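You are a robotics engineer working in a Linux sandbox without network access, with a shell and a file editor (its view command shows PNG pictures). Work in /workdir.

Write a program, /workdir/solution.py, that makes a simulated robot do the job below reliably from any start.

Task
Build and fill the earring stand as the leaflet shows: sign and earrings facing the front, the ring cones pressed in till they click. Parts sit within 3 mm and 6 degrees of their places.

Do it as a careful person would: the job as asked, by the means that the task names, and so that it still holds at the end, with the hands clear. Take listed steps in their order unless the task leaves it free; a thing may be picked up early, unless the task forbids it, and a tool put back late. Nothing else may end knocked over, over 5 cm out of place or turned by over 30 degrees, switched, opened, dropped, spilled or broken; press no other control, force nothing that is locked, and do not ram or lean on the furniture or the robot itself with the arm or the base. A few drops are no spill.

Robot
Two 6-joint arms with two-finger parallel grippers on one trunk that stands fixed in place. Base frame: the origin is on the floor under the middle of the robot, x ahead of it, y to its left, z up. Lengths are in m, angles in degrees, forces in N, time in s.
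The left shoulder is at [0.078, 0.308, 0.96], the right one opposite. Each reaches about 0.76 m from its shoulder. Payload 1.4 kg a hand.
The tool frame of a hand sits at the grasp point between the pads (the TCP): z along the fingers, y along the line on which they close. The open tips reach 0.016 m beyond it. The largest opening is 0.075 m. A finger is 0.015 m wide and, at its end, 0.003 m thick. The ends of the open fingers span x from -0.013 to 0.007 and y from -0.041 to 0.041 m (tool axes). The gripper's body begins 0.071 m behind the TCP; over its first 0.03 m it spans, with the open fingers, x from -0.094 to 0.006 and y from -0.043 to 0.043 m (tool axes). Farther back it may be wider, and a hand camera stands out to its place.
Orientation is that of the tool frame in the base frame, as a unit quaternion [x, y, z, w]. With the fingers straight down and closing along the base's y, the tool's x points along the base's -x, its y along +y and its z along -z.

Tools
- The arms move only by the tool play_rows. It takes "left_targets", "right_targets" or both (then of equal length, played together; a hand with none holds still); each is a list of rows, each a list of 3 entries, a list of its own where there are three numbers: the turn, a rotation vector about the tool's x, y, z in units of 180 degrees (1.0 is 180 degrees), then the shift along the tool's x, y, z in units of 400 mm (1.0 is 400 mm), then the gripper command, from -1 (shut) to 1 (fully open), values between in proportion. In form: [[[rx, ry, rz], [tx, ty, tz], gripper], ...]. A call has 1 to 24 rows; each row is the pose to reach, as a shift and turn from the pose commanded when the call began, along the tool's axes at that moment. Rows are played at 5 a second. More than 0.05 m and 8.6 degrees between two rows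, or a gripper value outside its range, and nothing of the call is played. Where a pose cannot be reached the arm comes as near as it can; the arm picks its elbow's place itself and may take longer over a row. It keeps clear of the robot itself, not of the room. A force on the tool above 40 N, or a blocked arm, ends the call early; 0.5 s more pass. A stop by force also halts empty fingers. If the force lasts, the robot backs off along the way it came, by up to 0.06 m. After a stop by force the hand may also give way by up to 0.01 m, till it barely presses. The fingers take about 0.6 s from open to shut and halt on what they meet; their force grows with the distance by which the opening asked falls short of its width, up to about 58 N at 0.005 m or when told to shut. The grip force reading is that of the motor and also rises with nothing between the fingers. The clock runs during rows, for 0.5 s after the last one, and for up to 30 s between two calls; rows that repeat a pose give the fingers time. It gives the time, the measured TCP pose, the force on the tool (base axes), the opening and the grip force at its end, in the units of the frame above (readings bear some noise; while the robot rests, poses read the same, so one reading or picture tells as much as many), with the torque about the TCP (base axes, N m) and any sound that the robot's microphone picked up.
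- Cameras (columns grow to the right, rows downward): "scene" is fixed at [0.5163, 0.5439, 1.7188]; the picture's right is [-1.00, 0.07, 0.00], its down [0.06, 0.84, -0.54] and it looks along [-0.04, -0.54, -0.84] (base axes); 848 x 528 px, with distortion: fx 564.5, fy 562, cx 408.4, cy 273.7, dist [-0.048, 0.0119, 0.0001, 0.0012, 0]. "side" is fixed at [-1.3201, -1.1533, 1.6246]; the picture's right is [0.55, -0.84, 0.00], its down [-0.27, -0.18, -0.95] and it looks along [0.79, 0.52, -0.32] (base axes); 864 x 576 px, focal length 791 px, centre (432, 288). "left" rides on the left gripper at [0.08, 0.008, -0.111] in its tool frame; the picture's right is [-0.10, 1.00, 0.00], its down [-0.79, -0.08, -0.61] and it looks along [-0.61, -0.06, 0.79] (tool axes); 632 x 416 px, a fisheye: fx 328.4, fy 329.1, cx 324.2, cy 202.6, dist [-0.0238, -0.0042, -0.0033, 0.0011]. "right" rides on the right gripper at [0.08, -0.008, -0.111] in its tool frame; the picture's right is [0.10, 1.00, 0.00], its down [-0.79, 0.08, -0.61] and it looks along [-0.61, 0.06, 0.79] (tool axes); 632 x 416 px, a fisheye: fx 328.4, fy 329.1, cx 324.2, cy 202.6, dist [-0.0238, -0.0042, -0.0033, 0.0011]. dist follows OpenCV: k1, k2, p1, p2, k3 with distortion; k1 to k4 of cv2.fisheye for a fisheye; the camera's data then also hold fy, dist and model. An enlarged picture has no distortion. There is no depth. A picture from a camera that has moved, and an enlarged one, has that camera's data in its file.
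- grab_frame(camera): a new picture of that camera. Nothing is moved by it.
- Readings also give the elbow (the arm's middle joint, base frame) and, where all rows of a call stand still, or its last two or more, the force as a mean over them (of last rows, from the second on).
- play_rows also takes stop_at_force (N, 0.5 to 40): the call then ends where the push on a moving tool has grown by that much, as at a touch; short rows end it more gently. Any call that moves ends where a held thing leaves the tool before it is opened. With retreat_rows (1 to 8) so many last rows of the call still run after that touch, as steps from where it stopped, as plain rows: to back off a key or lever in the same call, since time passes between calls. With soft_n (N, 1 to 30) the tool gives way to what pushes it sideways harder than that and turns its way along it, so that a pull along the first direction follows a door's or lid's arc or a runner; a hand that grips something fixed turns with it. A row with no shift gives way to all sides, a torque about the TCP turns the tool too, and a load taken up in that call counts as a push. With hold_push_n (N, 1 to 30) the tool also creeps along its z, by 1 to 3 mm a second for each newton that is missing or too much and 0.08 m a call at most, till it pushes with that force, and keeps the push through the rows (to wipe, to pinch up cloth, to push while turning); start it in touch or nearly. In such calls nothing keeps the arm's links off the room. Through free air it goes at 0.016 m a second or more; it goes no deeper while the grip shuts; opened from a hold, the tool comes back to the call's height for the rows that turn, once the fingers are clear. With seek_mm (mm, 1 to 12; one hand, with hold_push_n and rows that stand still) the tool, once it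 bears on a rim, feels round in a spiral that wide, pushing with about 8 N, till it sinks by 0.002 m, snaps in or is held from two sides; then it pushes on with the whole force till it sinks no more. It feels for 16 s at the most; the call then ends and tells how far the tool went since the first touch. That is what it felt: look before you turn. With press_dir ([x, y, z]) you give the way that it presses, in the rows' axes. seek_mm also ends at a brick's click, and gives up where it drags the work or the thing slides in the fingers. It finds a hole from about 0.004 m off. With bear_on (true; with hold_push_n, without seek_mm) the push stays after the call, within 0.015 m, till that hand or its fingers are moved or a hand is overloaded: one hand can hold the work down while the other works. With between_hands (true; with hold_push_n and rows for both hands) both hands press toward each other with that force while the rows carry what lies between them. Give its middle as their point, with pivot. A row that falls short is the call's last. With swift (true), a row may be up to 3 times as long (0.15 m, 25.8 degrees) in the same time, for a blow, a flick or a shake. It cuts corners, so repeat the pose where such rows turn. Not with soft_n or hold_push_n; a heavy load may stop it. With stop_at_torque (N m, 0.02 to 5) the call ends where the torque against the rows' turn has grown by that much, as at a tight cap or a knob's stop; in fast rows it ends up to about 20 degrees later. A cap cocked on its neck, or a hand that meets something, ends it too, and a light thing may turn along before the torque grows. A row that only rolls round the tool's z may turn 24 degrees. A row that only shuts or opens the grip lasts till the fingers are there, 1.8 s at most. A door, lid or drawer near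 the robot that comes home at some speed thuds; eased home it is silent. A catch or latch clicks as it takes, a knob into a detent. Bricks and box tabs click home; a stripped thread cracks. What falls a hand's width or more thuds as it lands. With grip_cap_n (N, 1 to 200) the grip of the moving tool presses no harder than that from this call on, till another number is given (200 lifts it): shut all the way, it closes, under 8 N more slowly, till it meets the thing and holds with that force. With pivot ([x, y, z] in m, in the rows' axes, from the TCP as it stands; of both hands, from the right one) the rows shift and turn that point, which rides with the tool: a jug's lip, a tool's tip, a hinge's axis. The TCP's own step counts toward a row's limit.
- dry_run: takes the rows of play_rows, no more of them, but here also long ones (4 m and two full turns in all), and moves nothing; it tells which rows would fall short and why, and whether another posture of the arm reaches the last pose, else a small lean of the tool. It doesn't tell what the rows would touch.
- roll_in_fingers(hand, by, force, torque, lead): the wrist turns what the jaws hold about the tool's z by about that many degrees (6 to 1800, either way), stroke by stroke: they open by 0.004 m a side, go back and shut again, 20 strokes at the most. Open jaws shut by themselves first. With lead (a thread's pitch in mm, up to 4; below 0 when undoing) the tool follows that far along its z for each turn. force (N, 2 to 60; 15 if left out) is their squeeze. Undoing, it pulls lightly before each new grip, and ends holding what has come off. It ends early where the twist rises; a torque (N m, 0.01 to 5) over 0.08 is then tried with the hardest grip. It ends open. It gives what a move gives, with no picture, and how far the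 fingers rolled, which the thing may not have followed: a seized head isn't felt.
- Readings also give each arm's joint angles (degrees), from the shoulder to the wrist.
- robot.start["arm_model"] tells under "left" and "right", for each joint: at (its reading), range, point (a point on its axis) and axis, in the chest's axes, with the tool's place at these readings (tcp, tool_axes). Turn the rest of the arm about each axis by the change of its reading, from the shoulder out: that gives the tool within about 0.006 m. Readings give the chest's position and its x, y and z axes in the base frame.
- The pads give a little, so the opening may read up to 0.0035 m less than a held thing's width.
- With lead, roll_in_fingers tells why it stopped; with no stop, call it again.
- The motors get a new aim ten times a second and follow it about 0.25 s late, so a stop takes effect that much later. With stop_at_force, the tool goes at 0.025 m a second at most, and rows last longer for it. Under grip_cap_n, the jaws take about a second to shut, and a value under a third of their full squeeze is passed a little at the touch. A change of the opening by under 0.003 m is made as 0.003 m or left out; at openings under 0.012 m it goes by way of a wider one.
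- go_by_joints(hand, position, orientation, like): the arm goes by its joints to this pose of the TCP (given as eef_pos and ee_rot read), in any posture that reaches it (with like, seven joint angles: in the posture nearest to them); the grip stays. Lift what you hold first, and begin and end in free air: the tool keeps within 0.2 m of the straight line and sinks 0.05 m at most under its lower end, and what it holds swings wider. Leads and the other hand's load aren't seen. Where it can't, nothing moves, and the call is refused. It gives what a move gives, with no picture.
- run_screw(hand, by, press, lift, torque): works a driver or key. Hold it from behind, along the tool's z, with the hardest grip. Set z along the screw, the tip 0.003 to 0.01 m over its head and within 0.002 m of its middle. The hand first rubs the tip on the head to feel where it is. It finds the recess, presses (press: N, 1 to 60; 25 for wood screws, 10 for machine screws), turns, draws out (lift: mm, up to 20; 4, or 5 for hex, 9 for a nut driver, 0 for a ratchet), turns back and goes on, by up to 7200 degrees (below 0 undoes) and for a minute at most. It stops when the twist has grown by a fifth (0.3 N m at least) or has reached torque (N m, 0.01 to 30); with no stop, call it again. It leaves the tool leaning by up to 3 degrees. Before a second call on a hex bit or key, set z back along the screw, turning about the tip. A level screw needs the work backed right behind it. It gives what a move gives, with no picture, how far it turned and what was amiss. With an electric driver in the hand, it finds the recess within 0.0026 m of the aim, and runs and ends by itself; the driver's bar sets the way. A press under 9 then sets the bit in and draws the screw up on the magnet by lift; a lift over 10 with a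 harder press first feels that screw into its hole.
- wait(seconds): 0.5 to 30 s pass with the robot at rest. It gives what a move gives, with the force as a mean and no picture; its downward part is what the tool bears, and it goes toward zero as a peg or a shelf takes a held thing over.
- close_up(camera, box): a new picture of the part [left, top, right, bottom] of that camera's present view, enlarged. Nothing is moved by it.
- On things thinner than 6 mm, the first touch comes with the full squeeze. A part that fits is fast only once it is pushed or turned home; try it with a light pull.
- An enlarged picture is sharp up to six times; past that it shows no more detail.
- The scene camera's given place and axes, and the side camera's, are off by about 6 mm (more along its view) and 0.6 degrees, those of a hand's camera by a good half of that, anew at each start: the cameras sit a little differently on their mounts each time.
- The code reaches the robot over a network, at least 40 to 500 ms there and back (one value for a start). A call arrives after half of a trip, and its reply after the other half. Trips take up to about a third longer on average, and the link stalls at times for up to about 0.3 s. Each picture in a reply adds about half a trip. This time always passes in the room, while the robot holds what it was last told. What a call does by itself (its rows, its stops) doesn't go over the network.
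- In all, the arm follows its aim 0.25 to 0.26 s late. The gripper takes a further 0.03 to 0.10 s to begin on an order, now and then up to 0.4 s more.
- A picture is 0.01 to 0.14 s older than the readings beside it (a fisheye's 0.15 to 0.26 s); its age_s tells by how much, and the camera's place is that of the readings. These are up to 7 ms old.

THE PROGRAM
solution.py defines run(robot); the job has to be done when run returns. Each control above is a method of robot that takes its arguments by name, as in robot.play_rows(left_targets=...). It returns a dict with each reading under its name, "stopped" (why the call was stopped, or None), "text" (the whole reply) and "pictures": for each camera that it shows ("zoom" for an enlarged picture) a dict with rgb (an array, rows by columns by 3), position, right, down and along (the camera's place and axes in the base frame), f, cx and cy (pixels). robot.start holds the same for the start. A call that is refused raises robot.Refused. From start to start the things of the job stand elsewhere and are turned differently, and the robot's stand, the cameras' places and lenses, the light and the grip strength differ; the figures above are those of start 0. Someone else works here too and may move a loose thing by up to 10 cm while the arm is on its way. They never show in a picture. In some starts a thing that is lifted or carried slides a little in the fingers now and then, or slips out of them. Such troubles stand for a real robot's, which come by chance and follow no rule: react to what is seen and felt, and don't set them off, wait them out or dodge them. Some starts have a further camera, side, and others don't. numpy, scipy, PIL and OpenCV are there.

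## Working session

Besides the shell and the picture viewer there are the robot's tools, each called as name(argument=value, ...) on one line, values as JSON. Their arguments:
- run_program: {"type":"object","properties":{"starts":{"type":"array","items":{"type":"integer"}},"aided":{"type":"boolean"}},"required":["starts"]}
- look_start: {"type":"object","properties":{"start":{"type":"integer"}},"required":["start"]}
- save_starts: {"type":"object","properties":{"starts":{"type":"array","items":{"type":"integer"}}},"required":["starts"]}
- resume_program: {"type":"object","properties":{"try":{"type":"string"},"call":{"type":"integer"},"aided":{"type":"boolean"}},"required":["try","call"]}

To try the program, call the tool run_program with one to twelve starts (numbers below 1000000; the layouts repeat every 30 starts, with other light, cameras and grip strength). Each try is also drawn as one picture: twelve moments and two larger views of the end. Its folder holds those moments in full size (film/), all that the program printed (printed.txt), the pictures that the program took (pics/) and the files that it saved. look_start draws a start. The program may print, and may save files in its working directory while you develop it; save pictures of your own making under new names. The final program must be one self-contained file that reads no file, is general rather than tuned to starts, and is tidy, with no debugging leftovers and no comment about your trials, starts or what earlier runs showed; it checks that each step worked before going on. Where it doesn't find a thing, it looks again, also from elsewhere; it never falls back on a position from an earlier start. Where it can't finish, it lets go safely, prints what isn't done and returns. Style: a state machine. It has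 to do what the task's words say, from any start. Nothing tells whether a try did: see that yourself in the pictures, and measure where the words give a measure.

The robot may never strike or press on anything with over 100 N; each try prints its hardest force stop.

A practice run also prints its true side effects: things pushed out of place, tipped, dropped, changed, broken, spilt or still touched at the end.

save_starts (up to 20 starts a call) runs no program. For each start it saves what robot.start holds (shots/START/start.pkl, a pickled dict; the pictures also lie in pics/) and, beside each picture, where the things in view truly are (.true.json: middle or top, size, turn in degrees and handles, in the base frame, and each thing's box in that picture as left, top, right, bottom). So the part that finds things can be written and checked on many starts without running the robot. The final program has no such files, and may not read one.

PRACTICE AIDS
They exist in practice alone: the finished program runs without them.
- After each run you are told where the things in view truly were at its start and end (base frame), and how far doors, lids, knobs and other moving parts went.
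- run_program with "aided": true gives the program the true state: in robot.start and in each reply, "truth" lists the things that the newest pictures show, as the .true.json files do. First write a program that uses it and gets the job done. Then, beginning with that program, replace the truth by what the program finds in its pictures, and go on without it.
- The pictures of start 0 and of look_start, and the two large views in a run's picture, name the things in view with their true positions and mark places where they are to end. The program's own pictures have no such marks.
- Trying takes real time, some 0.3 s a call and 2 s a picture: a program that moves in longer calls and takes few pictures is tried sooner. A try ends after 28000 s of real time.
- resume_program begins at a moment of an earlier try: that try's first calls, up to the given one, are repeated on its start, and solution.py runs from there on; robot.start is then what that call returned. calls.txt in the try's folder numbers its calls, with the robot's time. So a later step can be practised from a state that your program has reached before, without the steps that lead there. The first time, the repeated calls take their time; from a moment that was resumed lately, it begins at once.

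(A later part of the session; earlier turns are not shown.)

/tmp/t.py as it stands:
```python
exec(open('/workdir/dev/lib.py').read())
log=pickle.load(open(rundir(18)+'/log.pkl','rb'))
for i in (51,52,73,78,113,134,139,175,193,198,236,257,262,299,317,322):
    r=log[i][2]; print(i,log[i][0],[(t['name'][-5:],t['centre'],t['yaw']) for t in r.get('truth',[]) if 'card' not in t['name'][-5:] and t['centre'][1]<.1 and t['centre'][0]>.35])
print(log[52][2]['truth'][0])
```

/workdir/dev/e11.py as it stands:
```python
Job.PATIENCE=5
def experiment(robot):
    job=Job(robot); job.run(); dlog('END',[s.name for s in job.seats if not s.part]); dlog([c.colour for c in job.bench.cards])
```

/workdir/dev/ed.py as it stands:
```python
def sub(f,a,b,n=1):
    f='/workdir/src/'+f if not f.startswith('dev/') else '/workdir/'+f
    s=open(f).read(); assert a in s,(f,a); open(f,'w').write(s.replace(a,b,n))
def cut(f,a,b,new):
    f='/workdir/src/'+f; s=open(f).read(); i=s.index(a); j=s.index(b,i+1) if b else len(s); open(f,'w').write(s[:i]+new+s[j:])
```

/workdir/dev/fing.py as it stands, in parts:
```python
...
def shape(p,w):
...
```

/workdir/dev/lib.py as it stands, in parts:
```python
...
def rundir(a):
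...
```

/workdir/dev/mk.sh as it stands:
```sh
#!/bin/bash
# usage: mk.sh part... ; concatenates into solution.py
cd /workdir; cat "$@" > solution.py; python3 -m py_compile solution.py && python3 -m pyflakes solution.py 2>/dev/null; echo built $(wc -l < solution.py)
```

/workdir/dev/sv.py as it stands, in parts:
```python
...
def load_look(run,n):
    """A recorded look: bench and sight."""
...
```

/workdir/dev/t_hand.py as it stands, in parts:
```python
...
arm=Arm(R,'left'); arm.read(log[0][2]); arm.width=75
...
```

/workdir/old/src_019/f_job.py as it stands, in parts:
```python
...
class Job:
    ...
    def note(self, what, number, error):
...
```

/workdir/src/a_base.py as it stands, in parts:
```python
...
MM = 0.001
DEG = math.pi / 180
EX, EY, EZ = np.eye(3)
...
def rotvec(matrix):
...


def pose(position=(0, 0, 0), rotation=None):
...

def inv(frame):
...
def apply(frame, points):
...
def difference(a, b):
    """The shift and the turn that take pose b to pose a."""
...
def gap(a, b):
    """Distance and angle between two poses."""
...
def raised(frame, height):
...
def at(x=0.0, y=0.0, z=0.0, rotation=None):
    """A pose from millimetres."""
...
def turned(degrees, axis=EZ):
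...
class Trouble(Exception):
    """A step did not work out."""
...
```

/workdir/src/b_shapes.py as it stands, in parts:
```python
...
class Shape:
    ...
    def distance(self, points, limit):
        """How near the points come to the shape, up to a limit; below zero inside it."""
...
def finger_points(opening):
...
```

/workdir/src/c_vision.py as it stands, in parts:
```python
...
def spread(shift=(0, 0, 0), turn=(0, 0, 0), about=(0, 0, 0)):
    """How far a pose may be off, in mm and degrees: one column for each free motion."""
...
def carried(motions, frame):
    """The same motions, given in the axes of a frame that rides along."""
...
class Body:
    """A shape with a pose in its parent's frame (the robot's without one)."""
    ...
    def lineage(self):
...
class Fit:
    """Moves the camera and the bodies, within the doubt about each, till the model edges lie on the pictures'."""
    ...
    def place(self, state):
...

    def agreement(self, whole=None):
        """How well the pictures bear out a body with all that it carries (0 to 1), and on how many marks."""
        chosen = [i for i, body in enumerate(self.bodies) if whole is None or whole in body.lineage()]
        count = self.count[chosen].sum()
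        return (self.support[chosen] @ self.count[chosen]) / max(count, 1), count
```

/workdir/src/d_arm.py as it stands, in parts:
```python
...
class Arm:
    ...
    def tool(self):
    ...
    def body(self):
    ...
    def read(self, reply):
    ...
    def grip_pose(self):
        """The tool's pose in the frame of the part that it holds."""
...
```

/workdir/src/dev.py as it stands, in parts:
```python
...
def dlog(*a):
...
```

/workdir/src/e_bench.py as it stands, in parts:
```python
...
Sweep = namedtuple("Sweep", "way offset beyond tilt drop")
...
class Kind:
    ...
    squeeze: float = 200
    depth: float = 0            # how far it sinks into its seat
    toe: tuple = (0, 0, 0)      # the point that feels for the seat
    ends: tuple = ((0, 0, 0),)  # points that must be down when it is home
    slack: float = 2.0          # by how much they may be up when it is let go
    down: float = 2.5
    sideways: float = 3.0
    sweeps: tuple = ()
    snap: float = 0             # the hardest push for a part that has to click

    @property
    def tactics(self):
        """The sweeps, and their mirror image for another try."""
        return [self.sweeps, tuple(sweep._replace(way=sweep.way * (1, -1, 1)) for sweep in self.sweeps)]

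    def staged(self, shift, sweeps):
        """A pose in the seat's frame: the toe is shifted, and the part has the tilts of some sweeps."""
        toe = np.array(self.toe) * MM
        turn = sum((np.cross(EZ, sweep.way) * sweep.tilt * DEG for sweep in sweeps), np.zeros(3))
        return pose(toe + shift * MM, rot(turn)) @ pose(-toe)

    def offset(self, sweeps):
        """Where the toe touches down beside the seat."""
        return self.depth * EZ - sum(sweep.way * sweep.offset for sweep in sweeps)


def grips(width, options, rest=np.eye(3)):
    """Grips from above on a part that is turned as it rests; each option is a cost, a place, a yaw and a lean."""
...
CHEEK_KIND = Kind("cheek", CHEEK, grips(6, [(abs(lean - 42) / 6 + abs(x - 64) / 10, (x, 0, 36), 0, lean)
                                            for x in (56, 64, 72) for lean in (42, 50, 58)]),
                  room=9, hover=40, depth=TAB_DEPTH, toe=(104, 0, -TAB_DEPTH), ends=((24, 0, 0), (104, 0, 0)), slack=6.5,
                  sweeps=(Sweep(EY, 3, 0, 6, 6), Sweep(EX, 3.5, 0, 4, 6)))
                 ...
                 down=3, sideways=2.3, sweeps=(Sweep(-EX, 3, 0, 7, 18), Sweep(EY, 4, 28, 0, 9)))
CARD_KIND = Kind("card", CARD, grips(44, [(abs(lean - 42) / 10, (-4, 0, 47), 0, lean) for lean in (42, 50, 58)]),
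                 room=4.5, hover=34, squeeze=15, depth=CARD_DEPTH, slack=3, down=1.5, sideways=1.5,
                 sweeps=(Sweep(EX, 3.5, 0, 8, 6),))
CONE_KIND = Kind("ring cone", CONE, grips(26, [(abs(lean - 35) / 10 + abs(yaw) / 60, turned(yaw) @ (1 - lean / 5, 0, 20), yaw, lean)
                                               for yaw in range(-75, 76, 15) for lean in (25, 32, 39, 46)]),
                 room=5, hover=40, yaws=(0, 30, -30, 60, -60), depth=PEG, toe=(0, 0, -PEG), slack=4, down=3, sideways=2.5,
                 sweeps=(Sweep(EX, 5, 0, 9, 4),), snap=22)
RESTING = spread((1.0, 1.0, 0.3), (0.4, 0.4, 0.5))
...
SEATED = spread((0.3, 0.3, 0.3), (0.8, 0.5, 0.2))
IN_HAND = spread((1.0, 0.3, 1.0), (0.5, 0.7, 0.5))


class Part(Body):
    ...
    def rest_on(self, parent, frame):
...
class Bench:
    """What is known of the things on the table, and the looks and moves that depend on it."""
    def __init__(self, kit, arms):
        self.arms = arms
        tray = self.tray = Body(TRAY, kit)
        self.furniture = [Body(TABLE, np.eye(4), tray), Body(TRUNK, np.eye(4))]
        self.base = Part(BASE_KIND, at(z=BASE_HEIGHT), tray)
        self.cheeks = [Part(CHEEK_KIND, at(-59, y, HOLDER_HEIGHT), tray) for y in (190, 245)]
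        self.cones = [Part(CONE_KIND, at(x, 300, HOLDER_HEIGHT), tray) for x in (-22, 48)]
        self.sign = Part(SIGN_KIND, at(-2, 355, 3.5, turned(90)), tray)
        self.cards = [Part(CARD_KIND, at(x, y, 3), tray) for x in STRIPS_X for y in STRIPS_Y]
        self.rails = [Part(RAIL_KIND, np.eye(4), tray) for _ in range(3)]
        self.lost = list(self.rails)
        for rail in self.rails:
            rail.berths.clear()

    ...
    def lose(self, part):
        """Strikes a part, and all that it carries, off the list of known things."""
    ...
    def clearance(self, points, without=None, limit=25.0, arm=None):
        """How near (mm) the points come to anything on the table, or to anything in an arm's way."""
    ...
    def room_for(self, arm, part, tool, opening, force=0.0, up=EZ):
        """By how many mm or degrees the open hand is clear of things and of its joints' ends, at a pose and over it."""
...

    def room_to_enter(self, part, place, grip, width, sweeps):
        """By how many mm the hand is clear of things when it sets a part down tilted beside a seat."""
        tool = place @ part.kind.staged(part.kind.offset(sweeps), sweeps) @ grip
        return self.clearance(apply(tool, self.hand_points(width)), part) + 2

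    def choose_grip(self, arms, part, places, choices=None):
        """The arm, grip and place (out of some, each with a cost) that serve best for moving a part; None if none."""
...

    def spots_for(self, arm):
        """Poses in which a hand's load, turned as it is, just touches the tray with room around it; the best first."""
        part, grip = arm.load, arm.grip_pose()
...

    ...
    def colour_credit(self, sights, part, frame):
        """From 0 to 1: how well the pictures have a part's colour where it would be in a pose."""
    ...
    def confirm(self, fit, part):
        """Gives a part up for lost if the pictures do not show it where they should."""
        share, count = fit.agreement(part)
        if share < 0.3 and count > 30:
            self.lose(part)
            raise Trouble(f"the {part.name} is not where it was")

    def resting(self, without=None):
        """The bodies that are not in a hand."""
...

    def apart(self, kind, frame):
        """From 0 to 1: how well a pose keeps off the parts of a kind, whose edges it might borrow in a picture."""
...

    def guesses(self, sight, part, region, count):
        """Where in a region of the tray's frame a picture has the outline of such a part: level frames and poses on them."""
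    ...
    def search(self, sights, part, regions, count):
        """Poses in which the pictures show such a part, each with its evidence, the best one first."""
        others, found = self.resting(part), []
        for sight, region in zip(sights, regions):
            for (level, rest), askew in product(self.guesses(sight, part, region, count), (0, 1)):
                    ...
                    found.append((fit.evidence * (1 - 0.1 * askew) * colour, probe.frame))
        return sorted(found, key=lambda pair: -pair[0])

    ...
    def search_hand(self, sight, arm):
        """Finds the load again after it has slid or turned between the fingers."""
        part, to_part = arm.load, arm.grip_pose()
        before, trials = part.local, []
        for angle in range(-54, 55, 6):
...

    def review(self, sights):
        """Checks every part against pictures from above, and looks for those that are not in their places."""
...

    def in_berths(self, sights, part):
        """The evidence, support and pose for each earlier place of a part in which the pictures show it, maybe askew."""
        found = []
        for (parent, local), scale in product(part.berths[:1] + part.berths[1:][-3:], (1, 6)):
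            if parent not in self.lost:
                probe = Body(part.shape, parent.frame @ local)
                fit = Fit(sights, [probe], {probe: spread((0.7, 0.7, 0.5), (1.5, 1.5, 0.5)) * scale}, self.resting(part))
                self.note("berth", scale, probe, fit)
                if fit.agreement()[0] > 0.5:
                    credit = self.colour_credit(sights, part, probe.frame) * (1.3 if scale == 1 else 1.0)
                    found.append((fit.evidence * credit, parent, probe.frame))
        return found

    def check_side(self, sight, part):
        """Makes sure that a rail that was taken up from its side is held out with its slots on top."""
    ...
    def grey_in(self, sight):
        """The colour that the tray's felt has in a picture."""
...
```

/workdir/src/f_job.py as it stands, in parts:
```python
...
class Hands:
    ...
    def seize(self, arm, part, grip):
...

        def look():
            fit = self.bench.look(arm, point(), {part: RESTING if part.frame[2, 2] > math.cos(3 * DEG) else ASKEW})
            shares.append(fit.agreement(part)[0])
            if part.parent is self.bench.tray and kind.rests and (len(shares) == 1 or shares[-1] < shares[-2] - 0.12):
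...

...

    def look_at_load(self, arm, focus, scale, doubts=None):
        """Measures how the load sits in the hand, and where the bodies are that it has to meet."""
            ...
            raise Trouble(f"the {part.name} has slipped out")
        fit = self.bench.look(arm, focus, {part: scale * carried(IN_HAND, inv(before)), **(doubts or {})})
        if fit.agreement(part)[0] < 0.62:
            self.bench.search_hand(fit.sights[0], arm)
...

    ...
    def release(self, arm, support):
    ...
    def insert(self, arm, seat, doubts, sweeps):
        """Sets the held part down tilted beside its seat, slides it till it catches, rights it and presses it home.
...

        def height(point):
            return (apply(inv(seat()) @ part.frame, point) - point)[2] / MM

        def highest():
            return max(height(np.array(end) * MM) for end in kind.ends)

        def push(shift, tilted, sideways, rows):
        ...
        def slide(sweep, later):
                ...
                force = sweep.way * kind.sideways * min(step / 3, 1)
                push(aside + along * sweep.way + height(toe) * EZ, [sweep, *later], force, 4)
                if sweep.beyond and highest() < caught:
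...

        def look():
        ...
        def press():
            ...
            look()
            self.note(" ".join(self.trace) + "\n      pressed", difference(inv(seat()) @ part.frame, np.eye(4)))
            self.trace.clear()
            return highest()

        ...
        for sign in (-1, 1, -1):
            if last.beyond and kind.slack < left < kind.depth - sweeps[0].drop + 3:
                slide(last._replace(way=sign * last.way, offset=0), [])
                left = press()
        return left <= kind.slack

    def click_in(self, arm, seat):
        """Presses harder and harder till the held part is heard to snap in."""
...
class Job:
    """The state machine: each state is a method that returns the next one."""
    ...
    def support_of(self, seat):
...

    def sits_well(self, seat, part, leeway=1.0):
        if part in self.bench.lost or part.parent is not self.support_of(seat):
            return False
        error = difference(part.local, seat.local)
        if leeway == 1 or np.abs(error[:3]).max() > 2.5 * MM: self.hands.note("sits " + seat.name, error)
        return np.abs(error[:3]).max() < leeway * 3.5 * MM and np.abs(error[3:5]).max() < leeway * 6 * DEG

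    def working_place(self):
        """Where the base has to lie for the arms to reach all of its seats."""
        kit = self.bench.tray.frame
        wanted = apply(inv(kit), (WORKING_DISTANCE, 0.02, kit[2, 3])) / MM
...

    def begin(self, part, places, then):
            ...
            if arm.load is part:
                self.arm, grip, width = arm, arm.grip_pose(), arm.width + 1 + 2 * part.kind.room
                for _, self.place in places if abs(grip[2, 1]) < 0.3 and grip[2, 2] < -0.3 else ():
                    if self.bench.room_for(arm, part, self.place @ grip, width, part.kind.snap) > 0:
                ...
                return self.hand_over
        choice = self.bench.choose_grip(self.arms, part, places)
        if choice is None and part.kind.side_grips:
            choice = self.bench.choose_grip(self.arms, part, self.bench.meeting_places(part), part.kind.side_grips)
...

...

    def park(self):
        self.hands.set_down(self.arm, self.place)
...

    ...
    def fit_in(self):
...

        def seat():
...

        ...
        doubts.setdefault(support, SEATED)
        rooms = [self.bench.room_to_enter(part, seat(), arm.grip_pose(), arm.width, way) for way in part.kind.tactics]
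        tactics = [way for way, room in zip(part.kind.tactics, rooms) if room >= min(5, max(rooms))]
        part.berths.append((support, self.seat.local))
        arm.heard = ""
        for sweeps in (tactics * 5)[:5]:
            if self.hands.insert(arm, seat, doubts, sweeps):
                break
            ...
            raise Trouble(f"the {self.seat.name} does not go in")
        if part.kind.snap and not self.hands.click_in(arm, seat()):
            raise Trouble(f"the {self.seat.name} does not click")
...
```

View /tmp/a.png

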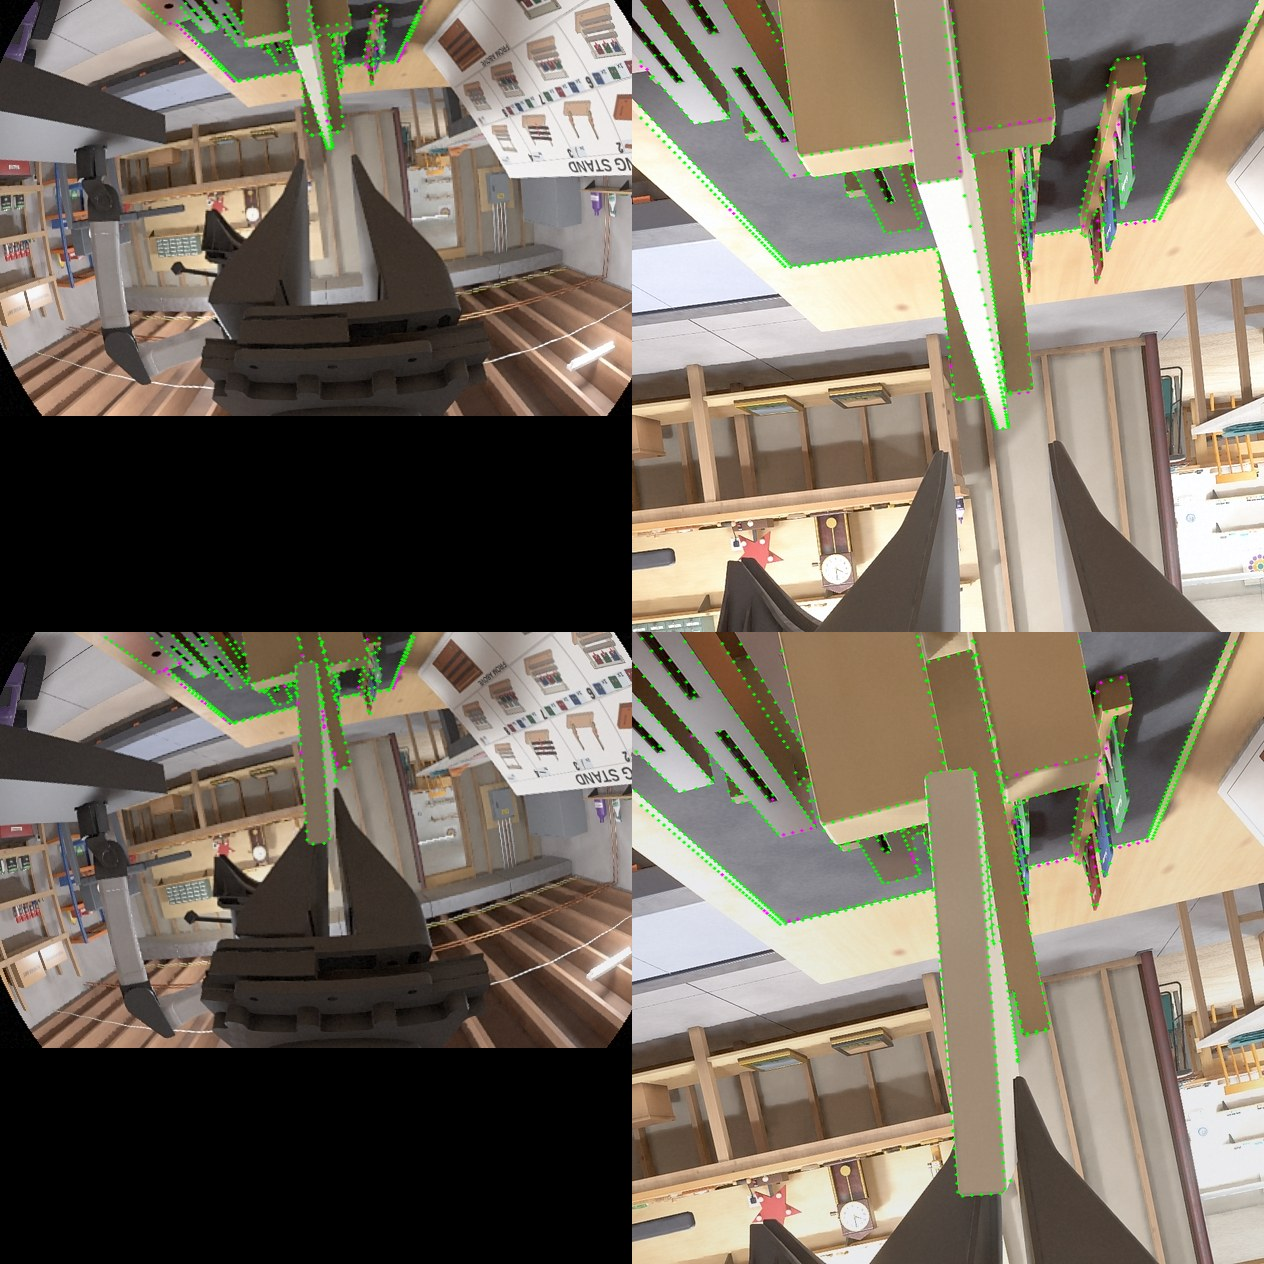

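```bash
cd /workdir; cat > /tmp/p1.py <<'EOF'
exec(open('/workdir/dev/ed.py').read())
# kinds
sub('e_bench.py','''    snap: float = 0             # the hardest push for a part that has to click
''','''    snap: float = 0             # the hardest push for a part that has to click
    pivot: float = 0.3          # how far it tends to turn in the fingers when it is pressed in
''')
sub('e_bench.py','''    def offset(self, sweeps):
''','''    def heights(self, frame):
        """How high the ends are when the part has a pose in its seat's frame."""
        return apply(frame, np.array(self.ends) * MM)[:, 2] / MM - np.array(self.ends)[:, 2]

    def offset(self, sweeps):
''')
sub('e_bench.py','''slack=3, down=1.5, sideways=1.5,
                 sweeps=(Sweep(EX, 3.5, 0, 8, 6),))''','''slack=5.5, down=1.5, sideways=1.5,
                 sweeps=(Sweep(EX, 3.5, 0, 8, 6),), pivot=2)''')
sub('e_bench.py','''IN_HAND = spread((1.0, 0.3, 1.0), (0.5, 0.7, 0.5))
''','''IN_HAND = spread((1.0, 0.3, 1.0), (0.5, 0.7, 0.5))
SLID = spread((5, 0.3, 5), (0.4, 4, 0.4))
''')
# stand-ins that carry their children
sub('e_bench.py','''    @property
    def parts(self):
        parts = [self.base, self.sign] + self.cheeks + self.cones + self.cards + self.rails
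        return [part for part in parts if part not in self.lost]
''','''    @property
    def parts(self):
        return [part for part in self.kit if part not in self.lost]
''')
sub('e_bench.py','''        self.lost = list(self.rails)
''','''        self.kit = [self.base, self.sign] + self.cheeks + self.cones + self.cards + self.rails
        self.lost = list(self.rails)
''')
sub('e_bench.py','''    def apart(self, kind, frame):''','''    def try_pose(self, sights, part, frame, doubt, starts=1500):
        """Fits a stand-in for a part, with all that it carries, around a pose. Gives the fit and the pose found."""
        probe = Body(part.shape, frame)
        riders = [Body(other.shape, inv(part.frame) @ other.frame, probe) for other in self.kit if part in other.lineage()[1:]]
        return Fit(sights, [probe] + riders, {probe: doubt}, self.resting(part), starts=starts), probe.frame

    def apart(self, kind, frame):''')
cut('e_bench.py','''        others, found = self.resting(part), []
''','''        return sorted(found, key=lambda pair: -pair[0])''','''        found = []
        for sight, region in zip(sights, regions):
            for (level, rest), askew in product(self.guesses(sight, part, region, count), (0, 1)):
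                ray = apply(inv(level), sight.camera.frame[:3, 3])
                doubt = spread((2 + askew, 2, 1), (1 + 3 * askew, 1 + 8 * askew, 1))
                doubt = np.column_stack([doubt, np.r_[ray / ray[2] * 8 * MM, 0, 0, 0]])
                fit, frame = self.try_pose(sights, part, level @ rest, carried(doubt, rest), 400 + 800 * askew)
                if fit.agreement()[0] > 0.5 and -3 < self.clearance(apply(frame, part.shape.points), part) < 6:
                    found.append((fit.evidence * (1 - 0.1 * askew) * self.colour_credit(sights, part, frame), frame))
''')
cut('e_bench.py','''                probe = Body(part.shape, parent.frame @ local)
''','''        return found

    def check_side''','''                doubt = scale * spread((0.7, 0.7, 0.5), (1.5, 1.5, 0.5))
                fit, frame = self.try_pose(sights, part, parent.frame @ local, doubt)
                self.note("berth " + part.name, scale, Body(part.shape, frame), fit)
                if fit.agreement()[0] > 0.5:
                    credit = self.colour_credit(sights, part, frame) * (1.3 if scale == 1 else 1.0)
                    found.append((fit.evidence * credit, parent, frame))
''')
cut('e_bench.py','''        part, to_part = arm.load, arm.grip_pose()
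''','''    def review(self, sights):''','''        part, grip, before = arm.load, arm.grip_pose(), arm.load.local
        down, trials = -arm.tool[2, :3] * (1, 0, 1), []
        for angle, fall in product(range(-54, 55, 9), (0, 12, 24)):
            part.local = before @ grip @ at(*fall * down, turned(angle, EY)) @ inv(grip)
            fit = Fit([sight], [part], {part: carried(SLID, inv(arm.grip_pose()))}, starts=400)
            if part.shape.distance(apply(arm.grip_pose(), finger_points(0)), 4 * MM) < 4 * MM:
                trials.append((fit.evidence, part.local))
        part.local = before
        evidence, local = max(trials, key=lambda pair: pair[0], default=(0, before))
        own = Fit([sight], [part], {part: carried(IN_HAND / 4, inv(grip))}, starts=100)
        self.note("hand", evidence, Body(part.shape, inv(before) @ local), own)
        if evidence > own.evidence + 0.1 * own.agreement()[1] + 3:
            part.local = local

''')
sub('e_bench.py','''        """Gives a part up for lost if the pictures do not show it where they should."""
        share, count = fit.agreement(part)
        if share < 0.3 and count > 30:
            self.lose(part)
''','''        """Gives a part up for lost if the pictures do not show it where they should; the base is left to a review."""
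        share, count = fit.agreement(part)
        if share < 0.3 and count > 30:
            if part is not self.base:
                self.lose(part)
''')
sub('e_bench.py','''    def spots_for(self, arm):''','''    def free_stock(self, part):
        """The empty slots or holes in the stock that take a part just as its seat does."""
        kin = [other for other in self.cheeks + self.cones + self.cards if other.kind is part.kind]
        places = [self.tray.frame @ other.berths[0][1] for other in kin]
        return [place for place in places if all(other is part or gap(place, other.frame)[0] > 15 * MM for other in kin)]

    def spots_for(self, arm):''')
# handling
sub('f_job.py','''    def look_at_load(self, arm, focus, scale, doubts=None):''','''    def look_at_load(self, arm, focus, scale, doubts=None, pivot=0.0):''')
sub('f_job.py','''        fit = self.bench.look(arm, focus, {part: scale * carried(IN_HAND, inv(before)), **(doubts or {})})
''','''        doubt = np.hstack([scale * IN_HAND, spread(turn=(0, pivot, 0))])
        fit = self.bench.look(arm, focus, {part: carried(doubt, inv(before)), **(doubts or {})})
''')
sub('f_job.py','''        def height(point):
            return (apply(inv(seat()) @ part.frame, point) - point)[2] / MM

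        def highest():
            return max(height(np.array(end) * MM) for end in kind.ends)
''','''        def toe_height():
            return (apply(inv(seat()) @ part.frame, toe) - toe)[2] / MM

        def highest():
            return kind.heights(inv(seat()) @ part.frame).max()
''')
s=open('/workdir/src/f_job.py').read().replace('height(toe)','toe_height()'); open('/workdir/src/f_job.py','w').write(s)
sub('f_job.py','''        def look():
            self.look_at_load(arm, apply(seat(), toe), 0.4, doubts)
''','''        def look(pivot=0.0):
            self.look_at_load(arm, apply(seat(), toe), 0.4, doubts, pivot)
''')
sub('f_job.py','''            look()
            self.note(" ".join''','''            look(kind.pivot)
            self.note(" ".join''')
sub('f_job.py','''            if last.beyond and kind.slack < left < kind.depth - sweeps[0].drop + 3:''','''            if kind.slack < left < kind.depth - max(2, sweeps[0].drop - 3):''')
sub('f_job.py','''        return left <= kind.slack

''','''        return left <= kind.slack and np.abs(apply(inv(seat()) @ part.frame, toe) - toe)[:2].max() < 10 * MM

    def seat_load(self, arm, seat, doubts):
        """Inserts the held part; if it does not go in, lifts it and tries again."""
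        part, kind = arm.load, arm.load.kind
        rooms = [self.bench.room_to_enter(part, seat(), arm.grip_pose(), arm.width, way) for way in kind.tactics]
        tactics = [way for way, room in zip(kind.tactics, rooms) if room >= min(5, max(rooms))]
        for sweeps in (tactics * 5)[:5]:
            if self.insert(arm, seat, doubts, sweeps):
                return
            self.note("FAILED", np.zeros(6))
            arm.push(raised(seat(), kind.depth + 8), arm.grip_pose()[:3, 3], 3 * EZ, 7)
        raise Trouble(f"the {part.name} does not go in")

''')
cut('f_job.py','''        rooms = [self.bench.room_to_enter(part, seat(), arm.grip_pose(), arm.width, way) for way in part.kind.tactics]
''','''        if part.kind.snap and not''','''        part.berths.append((support, self.seat.local))
        arm.heard = ""
        self.hands.seat_load(arm, seat, doubts)
''')
cut('f_job.py','''    def sits_well(self, seat, part, leeway=1.0):
''','''    def working_place''','''    def sits_well(self, seat, part, leeway=1.0):
        """A part that is down at its seat's height is held in place sideways, more closely than pictures can tell."""
        if part in self.bench.lost or part.parent is not self.support_of(seat):
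            return False
        off = inv(seat.local) @ part.local
        if leeway == 1 or np.abs(off[:3, 3]).max() > 2.5 * MM: self.hands.note("sits " + seat.name, difference(off, np.eye(4)))
        return (np.abs(part.kind.heights(off)).max() < leeway * 3.5 and np.abs(off[:2, 3]).max() < 8 * MM
                and off[2, 2] > math.cos(leeway * 7 * DEG))

''')
cut('f_job.py','''                self.arm, grip, width = arm, arm.grip_pose(), arm.width + 1 + 2 * part.kind.room
''','''        choice = self.bench.choose_grip(self.arms, part, places)
''','''                self.arm = arm
                stock = [(place, self.restock) for place in self.bench.free_stock(part)]
                for self.place, state in [(place, then) for _, place in places] + stock:
                    if self.bench.can_set(arm, self.place, part.kind.snap if state is then else 0):
                        return state
                return self.hand_over
''')
sub('e_bench.py','''    def room_to_enter(self''','''    def can_set(self, arm, place, force):
        """Whether a hand can press its load, as it holds it, into a place and let it go there."""
        part, grip = arm.load, arm.grip_pose()
        return (abs(grip[2, 1]) < 0.3 and grip[2, 2] < -0.3
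                and self.room_for(arm, part, place @ grip, arm.width + 1 + 2 * part.kind.room, force) > 0)

    def room_to_enter(self''')
sub('f_job.py','''    def park(self):''','''    def restock(self):
        """Puts a part that sits badly in the hand back into the stock, to be gripped anew."""
        self.hands.seat_load(self.arm, lambda: self.place, {})
        self.hands.release(self.arm, self.bench.tray)
        self.part.rest_on(self.bench.tray, self.place)
        self.bench.confirm(self.bench.look(self.arm, self.place[:3, 3], {self.part: RESTING}), self.part)
        return self.plan

    def park(self):''')
EOF
python3 /tmp/p1.py && dev/mk.sh $(cat dev/core) src/dev.py dev/e11.py; cat dev/t_hand.py | head -30
```

```text
built 2044
exec(open('/workdir/dev/lib.py').read())
# in-hand search on the turned cheek of run 22, start 33
d=rundir('22:33'); log=pickle.load(open(d+'/log.pkl','rb'))
pics=sorted(glob.glob(d+'/pics/*_left.png')); zs=sorted(glob.glob(d+'/pics/*_zoom.png'))
class R: start=pickle.load(open('/workdir/shots/3/start.pkl','rb'))
arm=Arm(R,'left'); arm.read(log[0][2]); arm.width=75
arm.find_mount([View(load_pic(pics[1])),View(load_pic(pics[0]))]); arm.width=5.2
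b=Bench(at(527,50,752)); Bench.note=lambda s,w,v,body,fit: print(w,'%.0f'%v,body.frame[:3,3]/MM,rotvec(body.frame)/DEG,fit.agreement(),fit.evidence())
for k in (-7,-6,-5,-1):
    z=zs[k]; n=int(os.path.basename(z)[:3]); w=[p for p in pics if int(os.path.basename(p)[:3])==n-1][0]
    part=b.cheeks[0]; arm.load=part; part.parent,part.local=arm.camera,inv(at(64,0,36,hand_turn(0,42))@arm.mount)
    t=time.time(); b.search_hand(Sight([View(load_pic(w)),View(load_pic(z))],arm.camera,hand_screen(inv(arm.mount),5.2)),arm); print(n,arm.grip_pose()[:3,3]/MM,time.time()-t)
```

```bash
cd /workdir; cat > dev/t_hand2.py <<'EOF'
exec(open('/workdir/dev/sv.py').read())
Bench.note=lambda s,w,v,body,fit: print('  ',w,'%.0f'%v,(body.frame[:3,3]/MM).round(),(rotvec(body.frame)/DEG).round(),fit and '%.2f/%d ev %.0f'%(*fit.agreement(),fit.evidence))
class A:
    tool=property(lambda s: s.camera.local@inv(s.mount))
    def grip_pose(s): return inv(s.mount@s.load.local)
run=sys.argv[1]
for n in map(int,sys.argv[2:]):
    b,s=load_look(run,n); L=pickle.load(open(rundir(run)+'/look%03d.pkl'%n,'rb'))
    a=A(); a.camera=s.camera; a.mount=L['mount']; fr=[f for _,f,_,h in L['parts'] if h][0]
    a.load=next(p for p in b.parts if np.allclose(p.frame,fr)); a.load.rest_on(a.camera,fr)
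    g=a.grip_pose(); t=time.time(); b.search_hand(s,a); h=a.grip_pose()
    print(n,(g[:3,3]/MM).round(),'%.0f'%(math.atan2(g[0,2],-g[2,2])/DEG),'->',(h[:3,3]/MM).round(),'%.0f'%(math.atan2(h[0,2],-h[2,2])/DEG),'%.1fs'%(time.time()-t))
EOF
python3 dev/t_hand2.py 28:70 155 156 157 158 159
cat > /tmp/t81.py <<'EOF'
exec(open('/workdir/dev/sv.py').read())
Bench.note=lambda s,w,v,body,fit: w!='review' and print('  ',w,getattr(body,'name',''),'%.0f'%v,(body.frame[:3,3]/MM).round(),(rotvec(body.frame)/DEG).round(),fit and '%.2f/%d ev %.0f'%(*fit.agreement(),fit.evidence))
b,_=load_look('28:81',132); sights=[load_look('28:81',n)[1] for n in (134,135,136,137)]
L=pickle.load(open(rundir('28:81')+'/look132.pkl','rb'))
for p in b.parts:
    if p is not b.base and abs(p.frame[1,3]-20)<120: p.rest_on(b.base,p.frame)
b.base.berths=[(b.tray,b.base.local)]
sights=[s._replace(grey=b.grey_in(s)) for s in sights]
b.lose(b.base); b.lost=b.lost
print(b.in_berths(sights,b.base)[0][0]); t=time.time(); print([(round(e),(f[:3,3]/MM).round()) for e,f in b.search(sights,b.base,[((-250,200),(-300,300))]*4,2)],time.time()-t)
EOF
python3 /tmp/t81.py
```

```text
   hand 42 [ -1.  -0. -17.] [-0. -1. -0.] 0.51/127 ev 11
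155 [-0. -0. 46.] 50 -> [ 1. -0. 62.] 50 0.6s
   hand 56 [ -2.  -0. -17.] [-0.  2. -0.] 0.57/127 ev 16
156 [ 0. -0. 45.] 51 -> [-0. -0. 63.] 53 0.6s
   hand 57 [ -3.  -0. -21.] [-0.  4.  0.] 0.52/124 ev 12
157 [ 1.  0. 41.] 53 -> [-1.  0. 63.] 58 0.6s
   hand 58 [ -4.  -0. -18.] [-0.  6.  0.] 0.50/131 ev 10
158 [ 2.  0. 44.] 54 -> [-1. -0. 63.] 60 0.6s
   hand 59 [ -4.  -0. -18.] [-0.  7.  0.] 0.45/131 ev 5
159 [ 2.  0. 44.] 54 -> [-1. -0. 63.] 61 0.6s
   berth base  1 [427.  19. 772.] [ 0.  0. -0.] 0.53/1342 ev 198
   berth base  6 [427.  19. 772.] [ 0.  0. -0.] 0.53/1342 ev 198
   berth base  1 [427.  19. 772.] [ 0.  0. -0.] 0.53/1342 ev 198
   berth base  6 [427.  19. 772.] [ 0.  0. -0.] 0.53/1342 ev 198
256.95707566225366
[(198, array([427.,  19., 772.])), (198, array([427.,  19., 772.])), (198, array([427.,  19., 772.])), (178, array([427.,  19., 772.])), (178, array([427.,  19., 772.])), (177, array([427.,  19., 772.]))] 7.4929518699646
```

```bash
cd /workdir; cat > /tmp/p2.py <<'EOF'
exec(open('/workdir/dev/ed.py').read())
sub('c_vision.py','''    def agreement(self, whole=None):''','''    @property
    def convincing(self):
        return self.agreement()[0] > 0.5 or self.evidence > 80

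    def agreement(self, whole=None):''')
sub('e_bench.py','''if fit.agreement()[0] > 0.5 and -3 <''','''if fit.convincing and -3 <''')
sub('e_bench.py','''                if fit.agreement()[0] > 0.5:
                    credit''','''                if fit.convincing:
                    credit''')
sub('e_bench.py','''grips(44, [(abs(lean - 42) / 10, (-4, 0, 47), 0, lean) for lean in (42, 50, 58)]),''','''grips(44, [(abs(lean - 42) / 10 + (z - 41) / 4, (-4, 0, z), 0, lean)
                                         for z in (41, 47) for lean in (42, 50, 58)]),''')
EOF
python3 /tmp/p2.py; cat dev/t_all.py; time python3 dev/t_all.py 0 0,2,5,4 2>&1 | cut -c1-250 | head -40
```

```text
__name__='x'
exec(open('/workdir/dev/t_ho.py').read())
rng=np.random.default_rng(int(sys.argv[1]))
for s in map(int,sys.argv[2].split(',')):
  for err in ((12,-6,-2.5),(12,6,2.5),(3,0,0)):
    job,b,T=setup(s); b.base.rest_on(b.tray,job.working_place()@at(err[0]*(job.working_place()[0,3]<b.base.frame[0,3]-.02),err[1],0,turned(err[2])))
    for r,(c,yaw,_) in zip(b.rails,[((-157,330,11),-90,0),((-175,-300,11),-90,0),((-132,-300,11),-90,0)]): put(b,r,c,yaw,0)
    for c,col in zip(b.cards,['red','blue','green']*3): c.colour=col
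    out=[]; t=time.time()
    for seat in job.seats:
        place=job.support_of(seat).frame@seat.local; used=[x.part for x in job.seats]; ch=None
        for part in b.parts:
            if seat.takes(part) and part not in used:
                ch=b.choose_grip(job.arms,part,[(0,place)]); last=part
                if ch: break
        part=last
        if ch:
            arm,grip,_=ch; r=b.room_for(arm,part,place@grip.frame,grip.width+2*part.kind.room,part.kind.snap)
            e=[b.room_to_enter(part,place,grip.frame,grip.width,w) for w in part.kind.tactics]
            extra={'sign':'y%.0f'%(grip.frame[1,3]/MM),'ring cone':'Y%.0f e%.0f/%.0f'%(math.atan2(grip.frame[1,2],grip.frame[0,2])/DEG,*e)}.get(part.name,'')
            if part.name!='card' or min(r,max(e))<3: out.append('%s %s%.0f%s r%.0f'%(part.name[:4],arm.side[0],math.acos(-grip.frame[2,2])/DEG,extra,min(r,max(e))))
        else: out.append('NONE '+seat.name)
        part.rest_on(job.support_of(seat),place); seat.part=part
    print(s,err,(b.base.frame[:2,3]/MM).round(),'|'.join(out),'%.0fs'%(time.time()-t),flush=True)
0 (12, -6, -2.5) [432. -23.] chee l50 r7|chee l42 r16|rail l40 r6|rail r20 r3|rail r5 r4|sign l64y75 r4|ring l46Y-60 e8/8 r6|ring l39Y45 e6/6 r6 8s
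0 (12, 6, 2.5) [432. -11.] chee l50 r6|chee l42 r16|rail l40 r7|rail r20 r3|rail r5 r4|sign l56y45 r5|ring l46Y-60 e8/8 r6|ring l39Y45 e6/6 r6 7s
0 (3, 0, 0) [423. -17.] chee l42 r5|chee l42 r17|rail l30 r4|rail r20 r3|rail r5 r4|sign l56y45 r4|ring l46Y-60 e8/8 r6|ring l39Y45 e6/6 r6 7s
2 (12, -6, -2.5) [432.  82.] chee l42 r12|chee l42 r19|rail l30 r5|rail r20 r3|rail r20 r3|sign l56y30 r2|ring l46Y45 e12/12 r6|ring l39Y45 e6/6 r6 8s
2 (12, 6, 2.5) [432.  94.] chee l42 r12|chee l42 r20|rail l20 r7|rail r30 r1|rail r20 r3|sign l56y45 r5|ring l32Y30 e8/8 r5|ring l39Y45 e6/6 r6 7s
2 (3, 0, 0) [423.  88.] chee l42 r12|chee l42 r20|rail l20 r7|rail r20 r3|rail r20 r3|sign l56y45 r4|card r58 r2|ring l46Y45 e12/12 r6|ring l46Y60 e8/8 r6 8s
5 (12, -6, -2.5) [432. -73.] chee r58 r22|chee l42 r14|rail l40 r3|rail r5 r4|rail r5 r4|sign l64y75 r4|ring l46Y-60 e8/8 r6|ring l39Y45 e6/6 r6 8s
5 (12, 6, 2.5) [432. -61.] chee r58 r22|chee l42 r14|rail l40 r5|rail r5 r4|rail r5 r4|sign l56y45 r4|ring l46Y-60 e8/8 r6|ring l39Y45 e6/6 r6 7s
5 (3, 0, 0) [423. -67.] chee r58 r22|chee l42 r14|rail l40 r5|rail r5 r4|rail r5 r4|sign l56y45 r3|ring l46Y-60 e8/8 r6|ring l39Y45 e6/6 r6 8s
4 (12, -6, -2.5) [420. -23.] chee l42 r5|chee l42 r16|rail l30 r4|rail r5 r4|rail r5 r4|sign l56y45 r3|ring l46Y-60 e8/8 r6|ring l39Y45 e6/6 r6 7s
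4 (12, 6, 2.5) [420. -11.] chee l42 r5|chee l42 r17|rail l30 r5|rail r20 r3|rail r5 r4|sign l56y45 r6|ring l39Y-60 e4/4 r4|ring l39Y45 e6/6 r6 7s
4 (3, 0, 0) [420. -17.] chee l42 r5|chee l42 r17|rail l30 r4|rail r20 r3|rail r5 r4|sign l56y45 r5|ring l39Y-60 e4/4 r4|ring l39Y45 e6/6 r6 7s
real	1m31.571s
user	1m31.684s
sys	0m0.079s
```

```bash
cd /workdir; sed -e "s/if part.name!='card' or min(r,max(e))<3: out.append('%s %s%.0f%s r%.0f'%(part.name\[:4\],/if part.name=='card': out.append('%s %s%.0f%s r%.0f'%('z%.0f'%(grip.frame[2,3]\/MM),/" -e 's/for err in .*/for err in ((3,0,0),):/' dev/t_all.py > /tmp/t.py; python3 /tmp/t.py 0 0,2,5 | cut -c1-250
```

```text
0 (3, 0, 0) [423. -17.] z41 r50 r6|z41 r42 r9|z41 r50 r6|z41 r42 r13|z41 r42 r9|z41 r42 r9|z41 r42 r13|z41 r42 r9|z41 r42 r9 7s
2 (3, 0, 0) [423.  88.] z41 r50 r6|z41 l50 r9|z41 r58 r2|z41 r42 r11|z41 r42 r6|z41 l58 r9|z41 r42 r13|z41 r42 r9|z41 r50 r5 9s
5 (3, 0, 0) [423. -67.] z41 r50 r6|z41 r42 r9|z41 r50 r6|z41 r42 r13|z41 r42 r9|z41 r42 r9|z41 r42 r13|z41 r42 r9|z41 r42 r9 8s
```

```bash
cd /workdir; python3 - <<'EOF'
exec(open('/workdir/dev/ed.py').read())
sub('e_bench.py','room=4.5, hover=34,','room=4.5, hover=40,')
EOF
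cat > dev/e15.py <<'EOF'
Job.PATIENCE=5
_fit_in=Job.fit_in
def experiment(robot):
    todo=[[CHEEK_KIND],[CARD_KIND],[CONE_KIND],[],[],[]][int(abs(robot.start['left_eef_pos'][0])*1e4)%6]
    def fit_in(self):
        if self.part.kind in todo:
            todo.clear()
            for self.place in self.bench.free_stock(self.part):
                if self.bench.can_set(self.arm,self.place,0):
                    dlog('===== TEST restock',self.part.name); return self.restock
            dlog('===== TEST no stock')
        return _fit_in(self)
    Job.fit_in=fit_in
    job=Job(robot); job.run(); dlog('END',[s.name for s in job.seats if not s.part]); dlog([c.colour for c in job.bench.cards])
EOF
dev/mk.sh $(cat dev/core) src/dev.py dev/e15.py; cp -r src old/src_029
```

```text
built 2060
```

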